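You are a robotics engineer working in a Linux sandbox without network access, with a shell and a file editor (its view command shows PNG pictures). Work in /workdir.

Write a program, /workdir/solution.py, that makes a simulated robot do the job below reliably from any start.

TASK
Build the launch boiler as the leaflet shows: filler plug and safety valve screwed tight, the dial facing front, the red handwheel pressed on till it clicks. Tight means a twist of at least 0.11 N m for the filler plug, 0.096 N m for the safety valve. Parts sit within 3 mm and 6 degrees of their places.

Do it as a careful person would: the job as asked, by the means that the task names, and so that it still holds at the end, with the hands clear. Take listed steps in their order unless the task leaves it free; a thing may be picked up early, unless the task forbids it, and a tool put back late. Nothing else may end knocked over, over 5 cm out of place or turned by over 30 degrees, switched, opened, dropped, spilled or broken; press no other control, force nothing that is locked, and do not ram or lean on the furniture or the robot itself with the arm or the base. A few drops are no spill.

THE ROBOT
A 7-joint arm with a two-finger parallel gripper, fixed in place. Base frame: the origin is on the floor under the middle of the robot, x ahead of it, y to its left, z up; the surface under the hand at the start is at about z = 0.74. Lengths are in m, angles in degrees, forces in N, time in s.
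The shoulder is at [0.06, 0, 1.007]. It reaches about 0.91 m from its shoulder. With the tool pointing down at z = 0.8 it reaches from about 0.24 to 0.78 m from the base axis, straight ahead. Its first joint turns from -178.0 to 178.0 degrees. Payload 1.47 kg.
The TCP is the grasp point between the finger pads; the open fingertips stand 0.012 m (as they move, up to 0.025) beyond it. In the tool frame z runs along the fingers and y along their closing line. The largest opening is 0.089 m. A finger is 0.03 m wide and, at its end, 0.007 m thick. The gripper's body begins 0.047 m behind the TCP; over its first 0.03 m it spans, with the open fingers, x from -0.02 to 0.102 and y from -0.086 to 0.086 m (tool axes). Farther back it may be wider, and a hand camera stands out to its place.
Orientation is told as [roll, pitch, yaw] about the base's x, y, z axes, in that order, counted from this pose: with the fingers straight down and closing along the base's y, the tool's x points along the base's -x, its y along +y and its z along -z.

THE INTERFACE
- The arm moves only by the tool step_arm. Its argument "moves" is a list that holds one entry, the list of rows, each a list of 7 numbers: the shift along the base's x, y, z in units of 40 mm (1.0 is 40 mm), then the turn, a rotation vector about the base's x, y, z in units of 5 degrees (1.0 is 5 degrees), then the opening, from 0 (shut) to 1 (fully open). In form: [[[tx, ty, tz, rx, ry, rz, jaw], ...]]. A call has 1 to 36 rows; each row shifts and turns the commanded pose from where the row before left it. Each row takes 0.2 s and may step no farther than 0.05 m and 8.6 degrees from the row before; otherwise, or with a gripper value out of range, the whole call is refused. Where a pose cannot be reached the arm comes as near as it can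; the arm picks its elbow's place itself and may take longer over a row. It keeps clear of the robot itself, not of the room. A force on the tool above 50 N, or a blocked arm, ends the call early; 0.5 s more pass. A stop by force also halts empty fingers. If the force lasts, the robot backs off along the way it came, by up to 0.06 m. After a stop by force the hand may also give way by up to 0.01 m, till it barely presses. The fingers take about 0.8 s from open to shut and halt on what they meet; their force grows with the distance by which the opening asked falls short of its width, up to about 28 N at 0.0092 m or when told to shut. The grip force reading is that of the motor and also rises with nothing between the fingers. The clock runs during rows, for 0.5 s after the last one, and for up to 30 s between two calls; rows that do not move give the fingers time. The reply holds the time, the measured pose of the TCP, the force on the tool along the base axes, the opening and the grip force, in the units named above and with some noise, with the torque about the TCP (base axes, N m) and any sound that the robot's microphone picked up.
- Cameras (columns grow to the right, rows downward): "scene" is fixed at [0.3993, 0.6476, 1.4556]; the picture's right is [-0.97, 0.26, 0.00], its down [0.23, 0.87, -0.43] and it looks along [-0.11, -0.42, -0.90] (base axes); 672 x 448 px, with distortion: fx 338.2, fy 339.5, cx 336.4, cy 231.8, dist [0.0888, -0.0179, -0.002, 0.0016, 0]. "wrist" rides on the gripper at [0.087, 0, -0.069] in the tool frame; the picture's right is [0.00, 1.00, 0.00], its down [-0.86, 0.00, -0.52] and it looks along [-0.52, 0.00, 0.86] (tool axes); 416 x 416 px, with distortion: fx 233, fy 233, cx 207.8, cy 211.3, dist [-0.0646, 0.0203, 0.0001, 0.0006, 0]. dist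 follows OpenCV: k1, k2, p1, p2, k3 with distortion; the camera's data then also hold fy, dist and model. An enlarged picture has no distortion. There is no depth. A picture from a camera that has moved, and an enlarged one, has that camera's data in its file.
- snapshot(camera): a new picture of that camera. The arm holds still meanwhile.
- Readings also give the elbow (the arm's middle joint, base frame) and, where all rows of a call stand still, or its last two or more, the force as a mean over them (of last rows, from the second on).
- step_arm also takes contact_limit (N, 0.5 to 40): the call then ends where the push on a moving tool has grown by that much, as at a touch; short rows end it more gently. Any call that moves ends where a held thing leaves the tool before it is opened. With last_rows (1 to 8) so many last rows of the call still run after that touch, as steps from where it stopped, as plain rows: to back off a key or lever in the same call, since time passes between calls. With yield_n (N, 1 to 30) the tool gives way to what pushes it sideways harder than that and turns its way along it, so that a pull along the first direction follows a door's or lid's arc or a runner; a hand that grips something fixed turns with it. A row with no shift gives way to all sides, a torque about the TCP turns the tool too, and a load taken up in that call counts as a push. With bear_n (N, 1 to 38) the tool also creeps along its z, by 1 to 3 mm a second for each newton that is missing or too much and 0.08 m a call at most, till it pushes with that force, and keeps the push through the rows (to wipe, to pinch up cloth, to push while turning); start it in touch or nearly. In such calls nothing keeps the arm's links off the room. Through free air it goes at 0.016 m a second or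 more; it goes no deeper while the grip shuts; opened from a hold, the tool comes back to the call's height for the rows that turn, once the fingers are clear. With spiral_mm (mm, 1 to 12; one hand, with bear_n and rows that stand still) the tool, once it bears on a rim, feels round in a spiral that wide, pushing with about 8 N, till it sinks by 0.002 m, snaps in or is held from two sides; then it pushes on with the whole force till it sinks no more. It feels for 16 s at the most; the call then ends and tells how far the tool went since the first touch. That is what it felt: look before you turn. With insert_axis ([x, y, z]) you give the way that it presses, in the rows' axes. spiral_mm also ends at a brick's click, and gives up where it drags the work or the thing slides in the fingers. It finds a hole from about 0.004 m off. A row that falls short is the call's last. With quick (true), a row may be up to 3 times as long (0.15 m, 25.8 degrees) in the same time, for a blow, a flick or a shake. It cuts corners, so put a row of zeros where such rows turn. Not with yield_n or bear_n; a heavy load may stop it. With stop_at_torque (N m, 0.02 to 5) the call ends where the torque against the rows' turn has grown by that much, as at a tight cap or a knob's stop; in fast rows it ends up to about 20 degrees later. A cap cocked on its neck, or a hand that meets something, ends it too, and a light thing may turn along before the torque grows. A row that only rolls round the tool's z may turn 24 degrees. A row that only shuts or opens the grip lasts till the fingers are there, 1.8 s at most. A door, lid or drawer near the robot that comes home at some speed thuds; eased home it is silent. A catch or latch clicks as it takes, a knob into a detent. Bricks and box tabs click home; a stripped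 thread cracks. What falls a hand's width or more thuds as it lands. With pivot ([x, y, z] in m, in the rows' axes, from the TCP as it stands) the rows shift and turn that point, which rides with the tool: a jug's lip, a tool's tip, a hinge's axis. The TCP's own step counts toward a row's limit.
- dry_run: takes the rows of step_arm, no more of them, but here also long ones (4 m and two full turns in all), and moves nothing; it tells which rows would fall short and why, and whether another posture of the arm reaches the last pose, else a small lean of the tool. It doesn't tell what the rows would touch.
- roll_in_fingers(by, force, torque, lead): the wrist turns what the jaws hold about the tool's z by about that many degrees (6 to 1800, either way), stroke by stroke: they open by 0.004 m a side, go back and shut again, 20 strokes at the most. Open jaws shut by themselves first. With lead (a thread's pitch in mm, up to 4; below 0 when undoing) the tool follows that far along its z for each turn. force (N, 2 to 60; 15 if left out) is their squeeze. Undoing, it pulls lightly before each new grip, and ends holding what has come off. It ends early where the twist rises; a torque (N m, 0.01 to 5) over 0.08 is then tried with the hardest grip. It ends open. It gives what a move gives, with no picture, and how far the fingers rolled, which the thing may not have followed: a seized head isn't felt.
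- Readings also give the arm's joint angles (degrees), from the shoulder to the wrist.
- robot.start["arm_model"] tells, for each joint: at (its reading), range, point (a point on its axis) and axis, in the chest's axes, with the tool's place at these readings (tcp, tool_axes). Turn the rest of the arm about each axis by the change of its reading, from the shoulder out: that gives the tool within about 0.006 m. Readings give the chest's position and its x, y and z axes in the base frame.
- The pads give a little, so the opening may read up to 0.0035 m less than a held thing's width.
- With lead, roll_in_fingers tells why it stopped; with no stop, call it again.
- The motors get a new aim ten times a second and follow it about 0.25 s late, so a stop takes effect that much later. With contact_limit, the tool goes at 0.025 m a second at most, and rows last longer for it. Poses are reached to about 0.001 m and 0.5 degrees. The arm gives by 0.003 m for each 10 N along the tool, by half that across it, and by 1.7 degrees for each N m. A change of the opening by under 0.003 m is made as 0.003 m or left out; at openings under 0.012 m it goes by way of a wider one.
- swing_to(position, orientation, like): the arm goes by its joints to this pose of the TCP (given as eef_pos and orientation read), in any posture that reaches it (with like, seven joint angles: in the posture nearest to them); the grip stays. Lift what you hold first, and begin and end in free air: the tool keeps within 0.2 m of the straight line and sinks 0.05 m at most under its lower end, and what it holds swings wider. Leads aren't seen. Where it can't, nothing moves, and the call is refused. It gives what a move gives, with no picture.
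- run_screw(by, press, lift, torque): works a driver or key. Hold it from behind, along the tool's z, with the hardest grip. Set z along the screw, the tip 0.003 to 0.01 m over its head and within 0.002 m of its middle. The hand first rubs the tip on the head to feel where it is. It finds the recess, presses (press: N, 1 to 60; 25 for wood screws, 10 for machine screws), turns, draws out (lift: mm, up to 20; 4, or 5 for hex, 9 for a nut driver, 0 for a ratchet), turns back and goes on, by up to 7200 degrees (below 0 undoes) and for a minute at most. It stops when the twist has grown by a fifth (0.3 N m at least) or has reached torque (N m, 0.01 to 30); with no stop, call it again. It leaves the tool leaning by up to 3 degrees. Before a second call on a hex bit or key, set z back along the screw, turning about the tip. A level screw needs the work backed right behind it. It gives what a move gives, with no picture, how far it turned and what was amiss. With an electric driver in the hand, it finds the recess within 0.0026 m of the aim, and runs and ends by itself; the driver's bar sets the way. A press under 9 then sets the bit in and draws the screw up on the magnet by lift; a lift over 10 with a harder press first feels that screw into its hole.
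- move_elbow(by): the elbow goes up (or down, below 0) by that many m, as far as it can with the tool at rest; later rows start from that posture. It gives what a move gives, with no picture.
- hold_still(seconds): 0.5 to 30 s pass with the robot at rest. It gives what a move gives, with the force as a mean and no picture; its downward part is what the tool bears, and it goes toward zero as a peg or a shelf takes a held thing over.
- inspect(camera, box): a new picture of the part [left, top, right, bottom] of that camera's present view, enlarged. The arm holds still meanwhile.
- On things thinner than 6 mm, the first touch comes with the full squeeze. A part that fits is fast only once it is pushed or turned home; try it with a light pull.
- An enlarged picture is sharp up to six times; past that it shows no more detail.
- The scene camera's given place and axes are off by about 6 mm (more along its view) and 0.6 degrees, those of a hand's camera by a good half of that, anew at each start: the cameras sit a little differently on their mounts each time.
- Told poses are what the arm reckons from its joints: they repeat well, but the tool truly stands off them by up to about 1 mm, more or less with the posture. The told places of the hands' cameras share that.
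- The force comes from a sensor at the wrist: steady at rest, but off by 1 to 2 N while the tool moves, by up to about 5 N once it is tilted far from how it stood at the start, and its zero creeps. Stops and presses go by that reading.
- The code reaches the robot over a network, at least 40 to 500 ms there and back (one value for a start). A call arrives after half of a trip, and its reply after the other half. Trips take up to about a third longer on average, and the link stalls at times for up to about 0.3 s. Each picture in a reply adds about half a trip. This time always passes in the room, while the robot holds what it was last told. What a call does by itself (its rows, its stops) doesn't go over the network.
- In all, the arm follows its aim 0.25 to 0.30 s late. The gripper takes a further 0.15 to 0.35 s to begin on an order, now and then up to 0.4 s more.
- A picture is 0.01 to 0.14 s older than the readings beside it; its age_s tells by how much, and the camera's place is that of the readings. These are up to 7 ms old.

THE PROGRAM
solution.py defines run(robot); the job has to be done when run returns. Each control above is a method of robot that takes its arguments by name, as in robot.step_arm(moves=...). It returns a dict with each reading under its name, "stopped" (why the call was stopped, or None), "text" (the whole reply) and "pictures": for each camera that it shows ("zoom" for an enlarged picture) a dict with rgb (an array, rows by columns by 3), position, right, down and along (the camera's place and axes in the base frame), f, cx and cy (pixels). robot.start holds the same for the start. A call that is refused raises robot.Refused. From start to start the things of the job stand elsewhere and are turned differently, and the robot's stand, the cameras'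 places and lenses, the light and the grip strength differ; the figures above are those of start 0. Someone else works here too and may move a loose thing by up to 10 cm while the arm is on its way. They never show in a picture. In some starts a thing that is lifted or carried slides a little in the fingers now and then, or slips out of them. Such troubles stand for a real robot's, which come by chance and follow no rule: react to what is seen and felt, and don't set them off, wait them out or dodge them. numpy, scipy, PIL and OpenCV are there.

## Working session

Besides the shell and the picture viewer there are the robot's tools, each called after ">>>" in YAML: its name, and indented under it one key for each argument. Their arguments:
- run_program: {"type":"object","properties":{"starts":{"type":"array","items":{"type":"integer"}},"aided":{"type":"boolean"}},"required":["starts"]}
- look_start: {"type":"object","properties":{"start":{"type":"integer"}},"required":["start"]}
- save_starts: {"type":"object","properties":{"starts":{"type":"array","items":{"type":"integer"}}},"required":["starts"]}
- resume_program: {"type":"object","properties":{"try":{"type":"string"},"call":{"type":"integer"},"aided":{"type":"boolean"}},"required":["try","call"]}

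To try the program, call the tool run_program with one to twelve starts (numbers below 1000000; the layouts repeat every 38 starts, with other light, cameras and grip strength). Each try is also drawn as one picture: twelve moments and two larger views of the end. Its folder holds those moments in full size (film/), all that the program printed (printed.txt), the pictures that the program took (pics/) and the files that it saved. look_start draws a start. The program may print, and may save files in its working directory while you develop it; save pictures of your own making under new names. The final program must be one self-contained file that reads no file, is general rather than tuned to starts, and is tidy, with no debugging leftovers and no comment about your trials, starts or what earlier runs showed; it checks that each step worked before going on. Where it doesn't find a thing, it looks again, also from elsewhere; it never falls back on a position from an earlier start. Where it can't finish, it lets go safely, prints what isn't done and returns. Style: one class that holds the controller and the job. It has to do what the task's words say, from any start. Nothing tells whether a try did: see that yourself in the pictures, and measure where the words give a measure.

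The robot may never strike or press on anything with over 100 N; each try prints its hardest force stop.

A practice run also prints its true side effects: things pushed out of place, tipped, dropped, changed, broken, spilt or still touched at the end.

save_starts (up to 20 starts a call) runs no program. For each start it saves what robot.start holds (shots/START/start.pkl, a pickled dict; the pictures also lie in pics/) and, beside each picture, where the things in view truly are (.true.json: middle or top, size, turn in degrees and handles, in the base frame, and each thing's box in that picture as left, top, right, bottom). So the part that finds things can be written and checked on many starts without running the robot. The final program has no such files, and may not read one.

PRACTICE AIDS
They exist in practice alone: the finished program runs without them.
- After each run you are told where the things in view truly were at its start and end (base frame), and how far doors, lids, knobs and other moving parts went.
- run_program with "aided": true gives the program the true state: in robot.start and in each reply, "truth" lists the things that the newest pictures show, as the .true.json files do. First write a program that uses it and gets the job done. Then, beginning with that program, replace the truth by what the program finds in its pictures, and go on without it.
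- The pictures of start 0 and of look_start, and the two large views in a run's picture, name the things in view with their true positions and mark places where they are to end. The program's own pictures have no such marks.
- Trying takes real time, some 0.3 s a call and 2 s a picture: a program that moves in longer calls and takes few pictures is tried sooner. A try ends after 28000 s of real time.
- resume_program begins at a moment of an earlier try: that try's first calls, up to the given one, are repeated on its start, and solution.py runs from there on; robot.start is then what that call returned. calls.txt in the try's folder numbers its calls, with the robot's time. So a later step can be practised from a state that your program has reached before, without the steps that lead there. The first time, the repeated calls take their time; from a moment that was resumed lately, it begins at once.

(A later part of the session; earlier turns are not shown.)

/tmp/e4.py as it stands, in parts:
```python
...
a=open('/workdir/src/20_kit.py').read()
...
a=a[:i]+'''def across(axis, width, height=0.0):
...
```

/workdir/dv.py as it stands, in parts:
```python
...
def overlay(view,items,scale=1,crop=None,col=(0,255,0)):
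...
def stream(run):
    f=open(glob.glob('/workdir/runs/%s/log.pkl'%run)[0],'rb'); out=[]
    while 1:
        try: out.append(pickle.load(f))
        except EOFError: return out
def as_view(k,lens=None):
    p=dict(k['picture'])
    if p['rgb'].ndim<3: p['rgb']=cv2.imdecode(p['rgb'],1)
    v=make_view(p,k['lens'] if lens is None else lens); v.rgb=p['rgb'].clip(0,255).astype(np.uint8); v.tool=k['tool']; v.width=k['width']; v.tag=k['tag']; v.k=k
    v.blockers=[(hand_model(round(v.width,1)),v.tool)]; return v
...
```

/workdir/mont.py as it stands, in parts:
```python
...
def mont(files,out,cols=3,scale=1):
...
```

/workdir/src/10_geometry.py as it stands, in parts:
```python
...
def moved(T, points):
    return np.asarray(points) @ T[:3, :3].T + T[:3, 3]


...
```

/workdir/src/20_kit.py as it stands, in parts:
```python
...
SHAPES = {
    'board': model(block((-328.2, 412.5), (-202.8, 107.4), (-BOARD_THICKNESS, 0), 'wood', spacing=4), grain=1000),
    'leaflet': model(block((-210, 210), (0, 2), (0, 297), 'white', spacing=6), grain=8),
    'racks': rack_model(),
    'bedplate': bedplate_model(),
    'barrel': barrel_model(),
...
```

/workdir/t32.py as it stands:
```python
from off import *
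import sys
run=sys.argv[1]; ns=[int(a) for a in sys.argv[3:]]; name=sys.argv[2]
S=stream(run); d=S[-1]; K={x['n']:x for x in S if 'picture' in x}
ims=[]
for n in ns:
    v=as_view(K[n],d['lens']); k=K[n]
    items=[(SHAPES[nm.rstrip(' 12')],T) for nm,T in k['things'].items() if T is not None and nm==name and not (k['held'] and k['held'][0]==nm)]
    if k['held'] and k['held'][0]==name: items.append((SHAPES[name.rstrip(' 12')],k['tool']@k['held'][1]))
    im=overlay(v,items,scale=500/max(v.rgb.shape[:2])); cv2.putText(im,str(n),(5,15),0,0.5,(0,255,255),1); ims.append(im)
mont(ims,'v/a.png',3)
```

```bash
cd /workdir && awk '/== done separator top/{f=1} f' runs/024_start158/log.txt | grep -v '] lower' | cut -c1-170 | head -120
```

```text
[1568 2700s p354] == done separator top cpu 268 rss 327
[1576 2717s p357] located bend (293.6 -166.0 -3.4 | 13.7 1.6 179.3) s0.75 i0.73 o0.04 moved 6.6
[1576 2717s p357] plan bend final cost 1.1 pitch 8 w6 open 19/19 tip [-0.2  0.  23.2] lean 6 8
[1581 2730s p358] hover (293.7 -166.0 -3.2 | 13.5 0.6 179.2) s0.69 last 0.62
[1589 2742s p358] grip w5.6 of 6.0 26.0 [-0.5  0.3 -0.3] [0.1 0.8]
[1596 2757s p359] pitch? s0.81 vs 0.52 (0.1 -0.0 0.6 | -0.1 -17.7 0.0)
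[1596 2757s p359] in hand s0.81 (0.1 -0.0 0.6 | -0.1 -17.7 0.0)
[1597 2757s p360] assembly [ 0.1 -0.5 -0.7] yaw -0.04 bedplate [-0. -0. -0.] s0.71 n214 barrel [-0.1  0.1 -0. ] s0.56 n398 separator top [-0.   0.1  0. ] s0.53 n231
[1600 2760s p361] in hand s0.83 (0.0 -0.4 0.0 | -0.1 -0.0 0.2)
[1601 2760s p362] assembly [ 0.   0.1 -0.2] yaw -0.00 bedplate [ 0. -0. -0.] s0.75 n110 barrel [-0.2  0.1 -0. ] s0.52 n378 separator top [0. 0. 0.] s0.00 n0
[1618 2783s p362] seated (2.6 -0.1 1.7 | 0.4 0.2 0.9) [-0.3 -0.7  2.8]
[1626 2796s p363] assembly [-0.1  0.1  0.5] yaw -0.01 bedplate [ 0.  0. -0.] s0.55 n320 barrel [-0.7 -0.   0. ] s0.58 n432
[1627 2796s p364] sits bend s0.38 n189 best 0.42 (-2.1 0.0 2.5 | -0.2 7.9 -0.5)
[1633 2812s p365] assembly [-0.4  0.4  0.2] yaw -0.01 bedplate [-0. -0. -0.] s0.73 n140 barrel [0.5 0.  0. ] s0.71 n266
[1634 2812s p366] sits bend s0.43 n180 best 0.46 (-2.4 -0.2 2.3 | 1.6 6.3 0.5)
[1639 2827s p367] assembly [ 0.6 -0.4 -0.3] yaw -0.02 bedplate [0. 0. 0.] s0.52 n321 barrel [-0.3 -0.  -0. ] s0.57 n433
[1640 2827s p368] sits bend s0.38 n189 best 0.38 (0.2 0.1 0.0 | -1.3 1.6 0.3)
the bend does not sit in its place
[1648 2845s p371] located bend (131.2 0.9 79.0 | 7.5 -16.2 1.2) s0.55 i0.68 o0.14 moved 5.5
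[1648 2845s p371] plan bend final cost 1.0 pitch -8 w6 open 19/19 tip [ 3.2  0.  23.6] lean 2 8
[1652 2850s p372] hover (131.0 0.4 78.2 | 7.7 -6.3 2.3) s0.58 last 0.65
[1660 2862s p372] grip w6.0 of 6.0 26.2 [-0.9  0.7  0. ] [-0.5  0.2]
[1665 2866s p373] pitch? s0.53 vs 0.49 (0.0 0.2 5.2 | -0.5 5.9 0.0)
[1665 2866s p373] in hand s0.49 (0.0 0.3 3.0 | -0.1 0.0 -0.1)
[1666 2866s p374] assembly [ 0.3 -0.2 -0.5] yaw 0.01 bedplate [-0. -0. -0.] s0.76 n109 barrel [ 0.2  0.  -0. ] s0.73 n299 separator top [-0.1 -0.   0. ] s0.58 n282
[1679 2885s p374] seated (0.1 0.9 1.4 | 0.2 -0.0 -0.1) [-0.5  0.3  3.4]
[1688 2904s p375] assembly [-0.5  0.3  0.2] yaw -0.02 bedplate [-0.  0.  0.] s0.53 n320 barrel [-0.3 -0.   0. ] s0.56 n432
[1689 2904s p376] sits bend s0.41 n189 best 0.46 (0.3 -2.5 1.1 | -5.3 1.5 0.1)
[1695 2920s p377] assembly [-0.3  0.1  0.2] yaw 0.01 bedplate [-0. -0. -0.] s0.73 n142 barrel [0.3 0.  0. ] s0.69 n267
[1696 2920s p378] sits bend s0.39 n179 best 0.46 (-0.2 2.6 2.2 | 4.7 -0.9 0.7)
[1700 2922s p379] assembly [-0.2  0.1  0.2] yaw 0.01 bedplate [-0.  0. -0.] s0.70 n142 barrel [ 0.3 -0.   0. ] s0.70 n267
[1701 2922s p380] sits bend s0.37 n179 best 0.51 (-0.2 2.6 2.2 | 4.1 -1.2 0.0)
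the bend does not sit in its place
[1710 2951s p383] located bend (137.0 -1.5 91.4 | 4.9 4.5 -0.6) s0.71 i0.72 o0.04 moved 8.2
[1710 2951s p383] plan bend final cost 0.9 pitch 0 w6 open 19/19 tip [ 0.  0. 19.] lean 5 0
[1714 2956s p384] hover (136.8 -1.3 92.0 | 5.0 -4.2 -1.0) s0.65 last 0.67
[1720 2966s p384] grip w10.4 of 6.0 26.7 [-0.5  0.4 -0.5] [ 0.2 -0.1]
[1723 2970s p384] heard  thud
the fingers missed the bend
[1726 2978s p385] gone bend s0.27 i0.11 o0.00
[1735 3006s p386] off by [-1.34  0.3   0.76 -0.    0.    0.  ]
[1746 3010s p388] found bend (132.1 -100.2 0.7 | 68.8 90.9 -179.9) s0.61 i0.58 o0.01
[1754 3033s p391] located bend (132.1 -101.6 3.1 | 78.6 88.9 179.2) s0.67 i0.73 o0.00 moved 2.0
[1754 3033s p391] plan bend via cost 5.7 pitch -90 w52 open 65/65 tip [ 0. -4. 25.] lean 11 0
[1758 3049s p392] hover (131.9 -101.5 3.5 | 79.2 89.6 179.7) s0.61 last 0.56
[1766 3060s p392] grip w51.6 of 51.5 27.0 [-0.8  0.2  0.9] [-0.1 -0.5]
[1771 3070s p393] pitch? s0.71 vs 0.58 (-1.2 0.3 2.3 | 0.0 6.4 -0.1)
[1771 3070s p393] in hand s0.71 (-1.2 0.3 2.3 | 0.0 6.4 -0.1)
[1797 3110s p396] located bend (-263.9 -149.1 6.9 | 96.8 -0.8 89.3) s0.69 i0.83 o0.00 moved 2.3
[1797 3110s p396] plan bend via cost 11.0 pitch -38 w46 open 59/59 tip [-0.   7.4 14.9] lean 59 37
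[1801 3120s p397] hover (-263.7 -149.7 6.7 | 97.3 -0.9 89.1) s0.69 last 0.75
[1807 3130s p397] grip w44.0 of 46.0 22.9 [ 0.5  0.7 -1.3] [-0.   0.2]
[1809 3132s p397] stopped: stopped in row 3: the held thing left the tool; the commanded pose is now the measured one [ 0.6  1.1 -1.7]
the bend slipped out of the fingers
[1813 3141s p398] assembly [-0.1  0.1 -0.2] yaw 0.04 bedplate [-0.  0.  0.] s0.61 n262 barrel [ 0.5 -0.1 -0. ] s0.65 n498
[1817 3141s p402] sits saddle 1 s0.85 n106 best 0.86 (0.1 -0.0 3.4 | 0.2 0.2 -0.1)
[1818 3141s p403] sits saddle 2 s0.71 n85 best 0.82 (0.0 0.1 4.1 | -0.5 -0.3 -0.7)
[1820 3141s p405] sits shield 2 s0.89 n375 best 0.89 (0.4 0.0 1.2 | 0.4 0.9 0.5)
[1821 3141s p406] sits barrel s0.57 n498 best 0.57 (0.0 -0.2 -0.4 | -0.4 -0.1 0.1)
[1822 3141s p407] sits plug s0.94 n49 best 0.94 (0.1 0.0 -0.3 | -0.3 0.5 1.9)
[1823 3141s p408] sits valve s0.84 n153 best 0.84 (0.0 -0.1 0.3 | 0.1 0.0 5.0)
[1824 3141s p409] sits dome s0.77 n68 best 0.77 (-0.2 -0.2 -0.7 | 0.6 -0.5 -0.2)
[1825 3141s p410] sits dial s0.85 n180 best 0.85 (0.1 -0.1 0.5 | 0.2 1.2 0.5)
[1826 3141s p411] sits wheel s0.92 n268 best 0.92 (0.6 -0.2 2.1 | 0.3 -1.5 -1.2)
[1827 3141s p412] sits separator s0.93 n89 best 0.93 (-0.3 -0.1 1.3 | 0.3 -0.6 -4.0)
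[1828 3141s p413] sits separator top s0.91 n281 best 0.91 (-0.1 -0.2 0.7 | 0.1 -0.3 3.0)
[1833 3158s p414] assembly [-0.3 -0.1  0.1] yaw -0.02 bedplate [ 0. -0.  0.] s0.50 n280 barrel [-0.4  0.  -0. ] s0.63 n361
[1841 3161s p419] assembly [ 0.7 -0.4 -0.1] yaw -0.04 bedplate [ 0. -0. -0.] s0.49 n311 barrel [-0.3  0.   0. ] s0.67 n457
[1861 3177s p426] found bend (-264.8 -150.4 7.8 | 98.8 -0.7 89.6) s0.58 i0.62 o0.00
[1868 3193s p429] located bend (-264.0 -150.7 7.1 | 96.9 -1.4 88.7) s0.70 i0.82 o0.00 moved 1.1
[1868 3193s p429] plan bend via cost 11.4 pitch -38 w46 open 59/59 tip [-0.   7.4 14.9] lean 59 37
[1872 3206s p430] hover (-263.8 -151.2 6.5 | 97.0 -1.5 88.6) s0.72 last 0.78
[1880 3218s p430] grip w44.0 of 46.0 22.7 [ 0.6  0.6 -0.9] [ 0.4 -0.6]
[1882 3220s p430] travel: no clear way 526.9 [-30.  75.  68. 150. -45.  14. -62.] 0
[1886 3226s p430] travel: no clear way 555.8 [-45.  77. 114. 145. -25.  44. -46.] 0
[1890 3230s p430] travel: no clear way 540.8 [-47.  79. 116. 143. -23.  49. -46.] 0
the arm did not get there: no clear way
[1893 3243s p430] off by [ 1.44 -0.69 -0.16  0.   -0.   -0.  ]
[1896 3245s p431] pitch? s0.77 vs 0.45 (3.1 -0.1 6.0 | -0.0 5.9 0.5)
[1896 3245s p431] in hand s0.77 (3.1 -0.1 6.0 | -0.0 5.9 0.5)
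[1917 3273s p431] travel: no clear way 171.2 [-34.  71.  70. 150. -42.  20. -65.] 0
[1929 3300s p434] located bend (-263.7 -151.8 6.1 | 96.9 -1.7 87.9) s0.69 i0.78 o0.01 moved 3.2
[1929 3300s p434] plan bend via cost 4.6 pitch -98 w52 open 65/65 tip [-0.  -2.3 22.3] lean 3 8
[1933 3313s p435] hover (-263.7 -152.2 6.8 | 97.1 -1.7 87.9) s0.65 last 0.63
[1941 3325s p435] grip w49.6 of 51.5 22.9 [-1.2  0.1  3.7] [0.5 0.5]
[1942 3326s p435] stopped: stopped in row 4: the held thing left the tool; the commanded pose is now the measured one [-0.8  0.5  0.4]
the bend slipped out of the fingers
[1946 3336s p436] assembly [-0.6  0.7  0.3] yaw 0.06 bedplate [-0.  0.  0.] s0.59 n263 barrel [ 0.7 -0.1 -0. ] s0.64 n481
[1950 3336s p440] sits saddle 1 s0.85 n106 best 0.85 (-0.2 0.1 1.2 | -0.6 0.1 -0.2)
[1951 3336s p441] sits saddle 2 s0.73 n85 best 0.84 (0.0 0.1 4.0 | -0.5 -0.4 -0.6)
[1953 3336s p443] sits shield 2 s0.90 n375 best 0.90 (0.4 -0.0 1.2 | 0.3 0.9 0.6)
[1954 3336s p444] sits barrel s0.59 n484 best 0.59 (0.0 -0.0 -0.1 | -0.0 0.0 0.0)
[1955 3336s p445] sits plug s0.90 n54 best 0.90 (0.0 0.1 0.3 | -0.4 0.3 0.0)
[1956 3336s p446] sits valve s0.80 n153 best 0.80 (0.0 -0.1 0.2 | 0.2 0.0 6.1)
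[1957 3336s p447] sits dome s0.64 n68 best 0.77 (0.0 -2.1 1.4 | -5.2 -0.5 -1.1)
[1958 3336s p448] sits dial s0.74 n117 best 0.74 (0.0 0.1 0.1 | -0.1 0.6 0.2)
[1959 3336s p449] sits wheel s0.92 n268 best 0.92 (0.5 0.1 2.1 | 1.5 -0.0 1.8)
[1960 3336s p450] sits separator s0.87 n89 best 0.91 (-0.2 0.2 3.2 | -0.2 -0.4 1.2)
[1961 3336s p451] sits separator top s0.90 n281 best 0.90 (0.0 0.1 1.2 | 0.0 -0.3 -0.5)
[1966 3354s p452] assembly [ 0.4 -0.3 -0.5] yaw -0.03 bedplate [0. 0. 0.] s0.49 n280 barrel [-0.9 -0.  -0. ] s0.65 n380
[1971 3354s p457] sits dome s0.77 n64 best 0.77 (-0.1 0.1 -0.1 | -0.8 0.2 1.1)
[1976 3359s p458] assembly [ 0.2 -0.1  0. ] yaw -0.04 bedplate [ 0. -0. -0.] s0.50 n320 barrel [0.2 0.  0. ] s0.64 n458
[1997 3382s p465] found bend (-262.9 -144.8 7.7 | 98.3 -1.4 88.9) s0.60 i0.63 o0.00
[2005 3404s p468] located bend (-262.3 -144.7 6.9 | 96.7 -2.0 88.2) s0.69 i0.82 o0.00 moved 0.7
[2005 3404s p468] plan bend via cost 13.3 pitch -38 w46 open 59/59 tip [-0.   7.4 14.9] lean 59 37
[2009 3413s p469] hover (-262.1 -145.3 6.6 | 96.4 -1.7 88.5) s0.65 last 0.66
[2017 3425s p469] grip w44.0 of 46.0 22.5 [ 0.   0.2 -1.1] [-0.2 -0.5]
[2022 3442s p469] off by [ 1.52  0.96  0.18  0.01 -0.   -0.  ]
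[2025 3444s p470] pitch? s0.64 vs 0.56 (-0.1 0.1 0.9 | -0.3 -8.9 0.0)
[2025 3444s p470] in hand s0.56 (0.0 0.8 0.5 | -0.0 0.0 0.0)
[2051 3481s p473] located bend (298.1 -166.0 -0.0 | 0.5 43.5 -179.8) s0.80 i0.75 o0.04 moved 2.6
[2051 3481s p473] plan bend final cost 1.2 pitch 15 w6 open 19/19 tip [-6.   0.  25.6] lean 15 15
[2055 3491s p474] hover (298.2 -165.7 -0.2 | 0.5 14.6 -179.3) s0.79 last 0.80
[2062 3502s p474] grip w6.0 of 6.0 26.5 [-0.8  0.8  0.8] [-0.1 -0.1]
[2067 3509s p475] pitch? s0.83 vs 0.61 (0.0 0.4 0.6 | 0.1 -3.7 0.2)
[2067 3509s p475] in hand s0.83 (0.0 0.4 0.6 | 0.1 -3.7 0.2)
[2068 3509s p476] assembly [-0.4  1.   0.3] yaw 0.02 bedplate [ 0. -0. -0.] s0.78 n187 barrel [0.4 0.  0. ] s0.58 n50 separator top [ 0.1 -0.1  0. ] s0.65 n474
[2071 3512s p477] pitch? s0.87 vs 0.81 (0.0 0.1 6.0 | 0.2 -4.4 -0.0)
[2071 3512s p477] in hand s0.81 (-0.0 -0.8 -0.0 | -0.1 -0.0 0.1)
[2072 3512s p478] assembly [ 0.  -0.1  0. ] yaw 0.01 bedplate [ 0. -0. -0.] s0.70 n180 barrel [-0.2  0.   0. ] s0.59 n17 separator top [ 0.1 -0.   0. ] s0.62 n416
```

```bash
cd /workdir && python t32.py 024_start158 bend 356 357 358 359 361 364 && grep -h "located bend" runs/02[0-4]_*/log.txt | cut -c1-120 | head -40
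```

```text
[914 1949s p172] located bend (297.8 -165.1 -0.0 | 0.7 -49.6 0.2) s0.72 i0.77 o0.05 moved 2.7
[823 1729s p160] located bend (295.8 -168.0 -0.4 | 1.8 -6.8 0.2) s0.83 i0.77 o0.05 moved 2.7
[839 1725s p161] located bend (296.0 -166.2 0.7 | 3.6 -8.9 0.5) s0.79 i0.76 o0.04 moved 1.5
[880 1998s p175] located bend (297.1 -165.6 -0.2 | 0.8 -54.0 0.3) s0.68 i0.77 o0.04 moved 2.4
[894 1812s p176] located bend (295.5 -166.4 1.8 | 1.4 -15.0 0.6) s0.77 i0.74 o0.04 moved 1.3
[847 1935s p161] located bend (297.0 -164.6 0.4 | 3.5 1.0 -0.1) s0.85 i0.77 o0.04 moved 3.1
[821 1946s p159] located bend (297.2 -165.8 -0.3 | 0.9 -13.8 0.6) s0.75 i0.78 o0.05 moved 2.6
[822 1761s p160] located bend (298.4 -165.1 0.9 | 1.5 -162.0 0.3) s0.82 i0.75 o0.03 moved 2.1
[944 2075s p184] located bend (296.8 -165.5 -0.3 | 1.6 -14.3 0.5) s0.73 i0.77 o0.04 moved 2.7
[1259 2775s p335] located bend (296.6 -165.4 0.7 | 1.1 -39.5 0.3) s0.70 i0.76 o0.04 moved 1.9
[1158 2412s p251] located bend (297.3 -166.0 0.6 | 0.5 -137.3 0.0) s0.87 i0.76 o0.04 moved 1.7
[1223 2524s p284] located bend (296.9 -165.5 0.4 | 0.8 -45.8 179.6) s0.87 i0.77 o0.04 moved 1.1
[1283 2648s p300] located bend (135.3 2.6 82.1 | 6.6 -8.8 -1.3) s0.55 i0.65 o0.07 moved 2.4
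[1300 2690s p304] located bend (128.9 3.1 88.9 | 14.4 -9.1 0.1) s0.64 i0.69 o0.02 moved 6.8
[1488 3011s p365] located bend (141.0 0.6 91.5 | 0.5 -111.7 -1.1) s0.81 i0.76 o0.01 moved 8.6
[1241 2522s p313] located bend (296.6 -165.2 0.3 | 1.0 -28.6 0.2) s0.79 i0.75 o0.03 moved 2.4
[1266 2858s p311] located bend (297.0 -165.8 1.0 | 0.9 -11.0 -0.0) s0.81 i0.77 o0.05 moved 1.5
[1065 2154s p248] located bend (297.1 -166.8 -0.6 | 0.3 -24.3 0.3) s0.83 i0.78 o0.05 moved 2.6
[1134 2252s p281] located bend (274.1 -144.3 -0.2 | 0.5 -107.3 179.7) s0.86 i0.80 o0.00 moved 0.7
[1220 2259s p251] located bend (296.1 -167.2 -1.3 | 1.4 -1.8 -179.4) s0.80 i0.74 o0.04 moved 3.4
[1579 3033s p338] located bend (296.9 -165.4 -0.2 | 1.3 -21.7 0.5) s0.79 i0.78 o0.05 moved 2.6
[1576 2717s p357] located bend (293.6 -166.0 -3.4 | 13.7 1.6 179.3) s0.75 i0.73 o0.04 moved 6.6
[1648 2845s p371] located bend (131.2 0.9 79.0 | 7.5 -16.2 1.2) s0.55 i0.68 o0.14 moved 5.5
[1710 2951s p383] located bend (137.0 -1.5 91.4 | 4.9 4.5 -0.6) s0.71 i0.72 o0.04 moved 8.2
[1754 3033s p391] located bend (132.1 -101.6 3.1 | 78.6 88.9 179.2) s0.67 i0.73 o0.00 moved 2.0
[1797 3110s p396] located bend (-263.9 -149.1 6.9 | 96.8 -0.8 89.3) s0.69 i0.83 o0.00 moved 2.3
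[1868 3193s p429] located bend (-264.0 -150.7 7.1 | 96.9 -1.4 88.7) s0.70 i0.82 o0.00 moved 1.1
[1929 3300s p434] located bend (-263.7 -151.8 6.1 | 96.9 -1.7 87.9) s0.69 i0.78 o0.01 moved 3.2
[2005 3404s p468] located bend (-262.3 -144.7 6.9 | 96.7 -2.0 88.2) s0.69 i0.82 o0.00 moved 0.7
[2051 3481s p473] located bend (298.1 -166.0 -0.0 | 0.5 43.5 -179.8) s0.80 i0.75 o0.04 moved 2.6
[1225 2229s p259] located bend (297.2 -164.9 0.1 | 0.9 3.0 -0.1) s0.84 i0.76 o0.04 moved 2.9
[1430 2898s p285] located bend (296.6 -167.4 -0.7 | 0.3 2.5 0.2) s0.79 i0.78 o0.04 moved 2.8
[1613 2800s p332] located bend (296.7 -165.2 0.8 | 3.6 -5.3 -179.7) s0.83 i0.77 o0.04 moved 2.3
```

View /workdir/v/a.png

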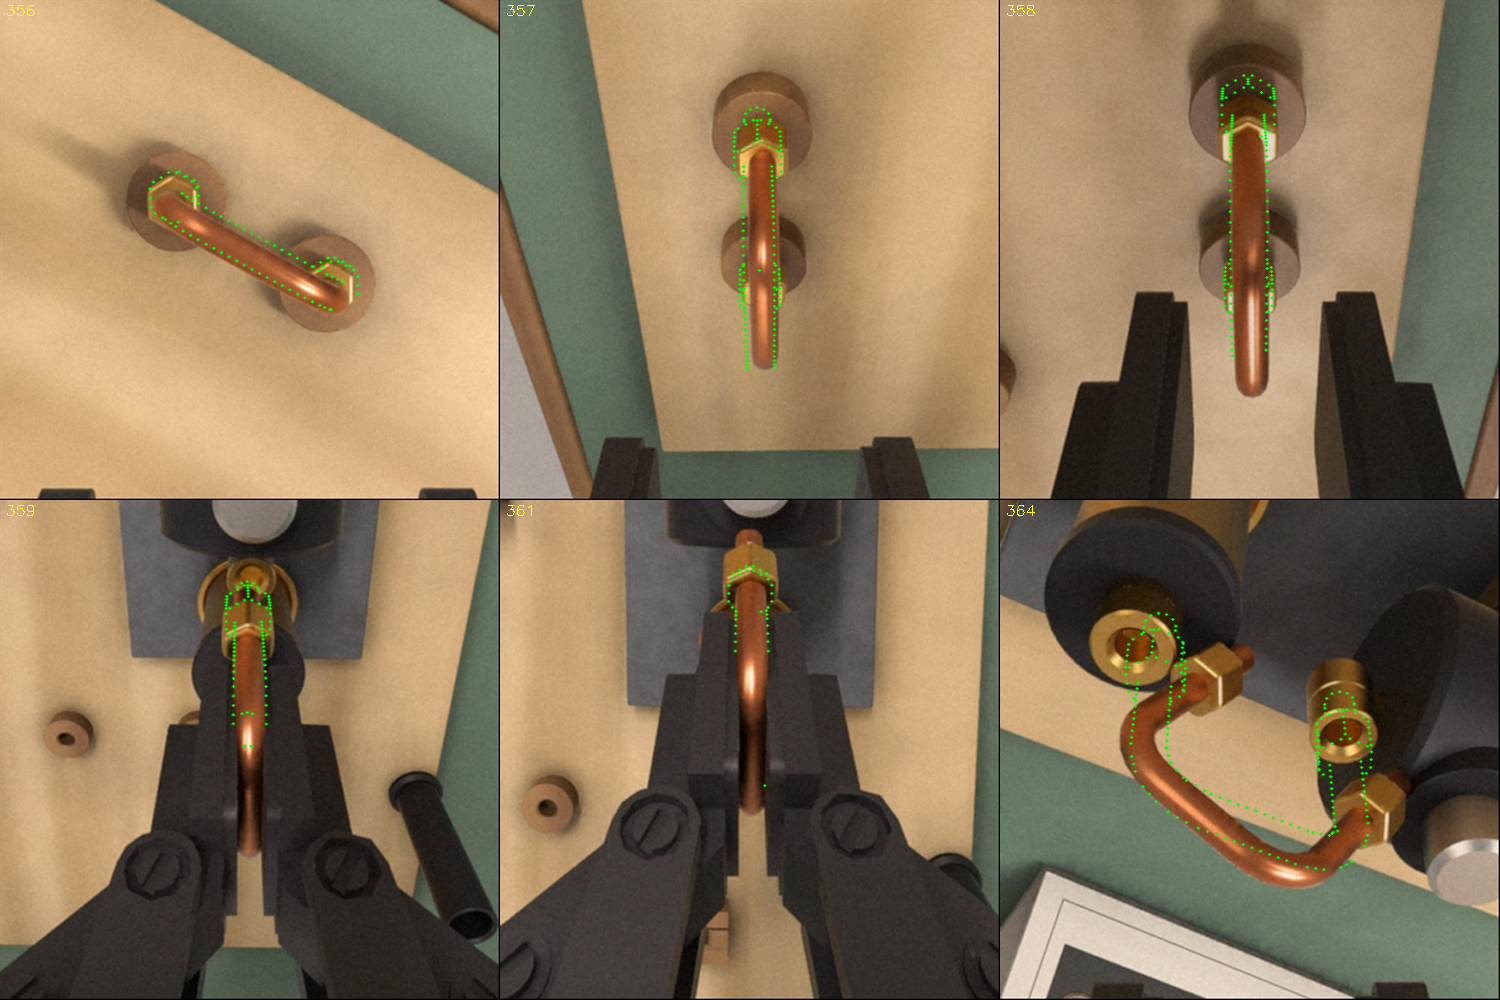

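```bash
cd /workdir && cat off.py dv.py | head -120
```

```text
from dv import *
exec(compile(open('src/50_control.py').read()+open('dev/keep.py').read(),'src/50_control.py','exec'))
class Fake: calls=0; truth=None
def blank(d):
    b=BoilerBuilder.__new__(BoilerBuilder); b.arm=arm_model(d['start']); b.things={}; b.held=None; b.clutter=np.zeros((0,3)); b.table=d['table']
    b.lens=d['lens']; b.mount=d['mount']; b.robot=Fake(); b.reply={'time':0}; b.width=b.opening=OPEN
    b.say=lambda *a: print(*a); b.dead_ends=[]
    return b
def at(run,n):
    S=stream(run); d=S[-1]; b=blank(d); k=next(k for k in S if k.get('n')==n)
    done=[c for c in S[:[id(x) for x in S].index(id(k))] if 'checkpoint' in c]
    for name,T in k['things'].items():
        t=b.add(name,name.rstrip(' 12'),T)
        if name in [c['checkpoint'] for c in done]: t.host=HOSTS[name]
    b.wood=next(c for c in S if 'checkpoint' in c)['state']['wood']
    b.tool=b.aim=k['tool']; b.width=b.opening=k['width']; b.joints=joints_for(b.arm,b.tool)
    if k['held']: b.held=b.things[k['held'][0]]; b.held.grip=k['held'][1]
    b.S={x['n']:x for x in S if 'picture' in x}; b.view=lambda n: as_view(b.S[n],d['lens'])
    return b
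def builder(s):
    d=stream('013_start%d'%s)[-1]; det=pickle.load(open('det_%d.pkl'%s,'rb')); b=blank(d)
    B=det['B']; b.add('board','board',B); b.add('bedplate','bedplate',d['things']['bedplate']); b.add('leaflet','leaflet',det['L']); b.add('racks','racks',B)
    for name,_,_ in STEPS: b.add(name,name.rstrip(' 12'),B@RACKED[name] if name in RACKED else None)
    for k,T in det['F']: next(t for t in b.things.values() if t.kind==k and t.T is None).T=T
    return b
def swept(run):
    "builder and survey views of a run"
    S=stream(run); d=S[-1]; b=blank(d); ks=[k for k in S if 'picture' in k and k['tag']=='sweep'][:12]
    for name in ('board','bedplate'): b.add(name,name,ks[0]['things'][name])
    vs=[as_view(k,d['lens']) for k in ks]; b.wide=vs[1::2]; vs=vs[::2]
    b.wood=wood_tone(vs,b.things['board'].T); b.add('leaflet','leaflet',d['things']['leaflet']); b.add('racks','racks',b.things['board'].T)
    for name,_,_ in STEPS: b.add(name,name.rstrip(' 12'),b.things['board'].T@RACKED[name] if name in RACKED else None)
    b.tool=ks[-1]['tool']
    return b,b.steady(vs)
import glob,pickle,json,sys,time
for _f in sorted(glob.glob('/workdir/src/[1-4]*.py')): exec(compile(open(_f).read(),_f,'exec'))
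from mont import mont
np.set_printoptions(precision=2,suppress=True,linewidth=170)
def overlay(view,items,scale=1,crop=None,col=(0,255,0)):
    im=view.rgb[...,::-1].clip(0,255).astype(np.uint8); o=np.zeros(2)
    if crop is not None:
        c=project(view,crop[0]); h=crop[1]*view.f/np.linalg.norm(crop[0]-view.T[:3,3]); scale=crop[2]/(2*h); o=c-h
        im=cv2.warpAffine(im,np.array([[scale,0,-o[0]*scale],[0,scale,-o[1]*scale]]),(crop[2],crop[2]),flags=cv2.INTER_CUBIC)
    else: im=cv2.warpAffine(im,np.array([[scale,0,0],[0,scale,0.]]),(int(im.shape[1]*scale),int(im.shape[0]*scale)),flags=cv2.INTER_CUBIC)
    for shape,T in items:
        p,t=edges_in_view(shape,T,view)
        for u in (project(view,moved(T,p))-o)*scale: cv2.circle(im,(int(u[0]*8),int(u[1]*8)),7,col,-1,cv2.LINE_AA,3)
    return im
def ortho(view,T,xr,yr,res,grid=5):
    "picture of plane z=0 of frame T with a mm grid"
    xs=np.arange(xr[0],xr[1],1/res); ys=np.arange(yr[1],yr[0],-1/res)
    P=np.stack([*np.meshgrid(xs,ys),np.zeros((len(ys),len(xs)))],-1)
    u=project(view,moved(T,P)).astype(np.float32)
    im=cv2.remap(view.rgb,u[...,0],u[...,1],cv2.INTER_CUBIC)[...,::-1].clip(0,255).astype(np.uint8).copy()
    for x in range(int(np.ceil(xr[0]/grid))*grid,int(xr[1]),grid):
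        c=int(round((x-xr[0])*res))
        if x%(2*grid)==0: cv2.putText(im,str(x),(c-8,10),0,0.33,(255,255,0),1)
        for y in range(int(np.ceil(yr[0]/grid))*grid,int(yr[1]),grid):
            r=int(round((yr[1]-y)*res)); im[max(r-1,0):r+1,max(c-1,0):c+1]=(255,255,0) if (x%(2*grid)==0 and y%(2*grid)==0) else (255,0,255)
            if y%(2*grid)==0 and c<grid*res+1: cv2.putText(im,str(y),(0,r+3),0,0.33,(255,255,0),1)
    return im
def show(T): return np.r_[T[:3,3],Rotation.from_matrix(T[:3,:3]).as_euler('xyz',degrees=True)]
def all_edges(shape,eye):
    global hidden
    h=hidden; hidden=lambda s,e,p,slack=0: np.zeros(len(p),bool)
    try: r=visible_edges(shape,eye,10**6)
    finally: hidden=h
    return r
def fitdims(build,par,inst,reaches=(2,1.5,1,0.7,0.5,0.4,0.4),sig=1.5):
    "inst: [T,views,give]"
    keys=list(par); x0=np.array([par[k] for k in keys],float); x=x0.copy(); n=len(keys)
    mk=lambda x: build(SimpleNamespace(**dict(zip(keys,x))))
    for reach in reaches:
        sh=mk(x); per=[mk(x+0.003*np.eye(n)[i]) for i in range(n)]
        H=np.zeros((n+6*len(inst),)*2); g=np.zeros(len(H)); H[:n,:n]=np.eye(n)/sig**2; g[:n]=(x0-x)/sig**2
        for k,it in enumerate(inst):
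            it[0]=fit(sh,it[0],it[1],(reach,),it[2]); T=it[0]
            cols=np.r_[0:n,n+6*k:n+6*k+6]; H[cols[n:],cols[n:]]+=1/np.r_[it[2][:3],np.radians(it[2][3:])]**2
            for v in it[1]:
                eye=moved(inverse(T),v.T[:3,3]); p,t=all_edges(sh,eye)
                ok=~hidden(sh,eye,p)&in_sight(v,moved(T,p))&(np.linalg.norm(np.cross(t,unit(p-eye)),axis=1)>0.25)
                if ok.sum()<6: continue
                m=match_edges(v,T,p[ok],t[ok],reach); J=np.zeros((ok.sum(),n))
                for i in range(n):
                    q=all_edges(per[i],eye)[0]; e=0.003
                    if len(q)!=len(p): q=all_edges(mk(x-0.003*np.eye(n)[i]),eye)[0]; e=-0.003
                    if len(q)==len(p): J[:,i]=((q-p)[ok]/e*m.by_thing[:,:3]).sum(1)
                J=np.c_[J,m.by_thing]; w=robust(m,reach)/(0.4+m.pixel_size)**2
                H[np.ix_(cols,cols)]+=(J.T*w)@J; g[cols]+=(J.T*w)@m.gaps
        d=np.linalg.solve(H,g); x+=d[:n]
        for k,it in enumerate(inst): it[0]=nudged(it[0],d[n+6*k:n+6*k+6])
    sd=np.sqrt(np.diag(np.linalg.inv(H)))[:n]
    print(' '.join('%s=%.1f%s'%(k,v,'?' if s>0.4 else '') for k,v,s in zip(keys,x,sd)),'| sup',[round(float(edge_support(mk(x),it[0],it[1])[0]),2) for it in inst])
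    return mk(x)
def multistart(shape,c,views,tilt,n=24,give=(8,8,8,20,20,20)):
    best=[]
    for a in np.arange(n)*360/n:
        T=pose(c)@turn(Z,a)@turn(Y,tilt)@pose(-shape.middle)
        T=fit(shape,T,views,(5,4,3,2,1.2,0.7),give); best.append((edge_support(shape,T,views)[0],a,T))
    return max(best,key=lambda b:b[0])[2]
def stream(run):
    f=open(glob.glob('/workdir/runs/%s/log.pkl'%run)[0],'rb'); out=[]
    while 1:
        try: out.append(pickle.load(f))
        except EOFError: return out
def as_view(k,lens=None):
    p=dict(k['picture'])
    if p['rgb'].ndim<3: p['rgb']=cv2.imdecode(p['rgb'],1)
    v=make_view(p,k['lens'] if lens is None else lens); v.rgb=p['rgb'].clip(0,255).astype(np.uint8); v.tool=k['tool']; v.width=k['width']; v.tag=k['tag']; v.k=k
    v.blockers=[(hand_model(round(v.width,1)),v.tool)]; return v
def load(run,lens=None,tags=None):
    S=stream(run); d=S[-1]
    kept=d.pop('kept') if 'kept' in d else [k for k in S if 'picture' in k]
    return d,[as_view(k,d['lens'] if lens is None else lens) for k in kept if tags is None or k['tag'].startswith(tags)]
KIND={'ceramic wick':'wick','spirit burner':'burner','brass steam dome':'dome','pressure dial':'dial','black funnel':'funnel','copper funnel top':'funnel top','oil separator':'separator','black separator top':'separator top','filler plug':'plug','black boiler saddle':'saddle','pierced side shield':'shield','copper boiler barrel':'barrel','copper exhaust bend':'bend'}
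def truth(s):
    from tab import T
    return [(KIND[x['name']],np.array(x['centre'])*1000,x['tilt'],x['yaw']) for x in T[s%38]]
def survey(s,steady=True):
    d,vs=load('*_start%d'%s if s not in (0,2,3,4,5,7,10,17,20,27,32,35) else '013_start%d'%s,tags='sweep'); B=d['things']['board']; wide=vs[1::2]; vs=vs[::2]
```

```bash
cd /workdir && cat > t50.py <<'E'
from off import *
import os
ims=[]
for run in sorted(os.listdir('runs')):
    if not run.startswith(('022','024')): continue
    S=stream(run); d=S[-1]
    if 'picture' in d: continue
    K=[x for x in S if 'picture' in x]
    idx=[i for i,k in enumerate(K) if k['held'] and k['held'][0]=='bend']
    if not idx: continue
    i=idx[0]; v=as_view(K[i],d['lens'])
    g=K[i+1]['held'][1] if K[i+1]['held'] else K[i]['held'][1]
    sh=SHAPES['bend']; T=K[i]['tool']@g
    im=overlay(v,[(sh,T)],crop=(moved(T,sh.middle),50,375)); cv2.putText(im,'%s %d'%(run,K[i]['n']),(5,15),0,0.5,(0,255,255),1); ims.append(im)
mont(ims[:16],'v/a.png',4)
E
python t50.py
```

```text
(no output)
```

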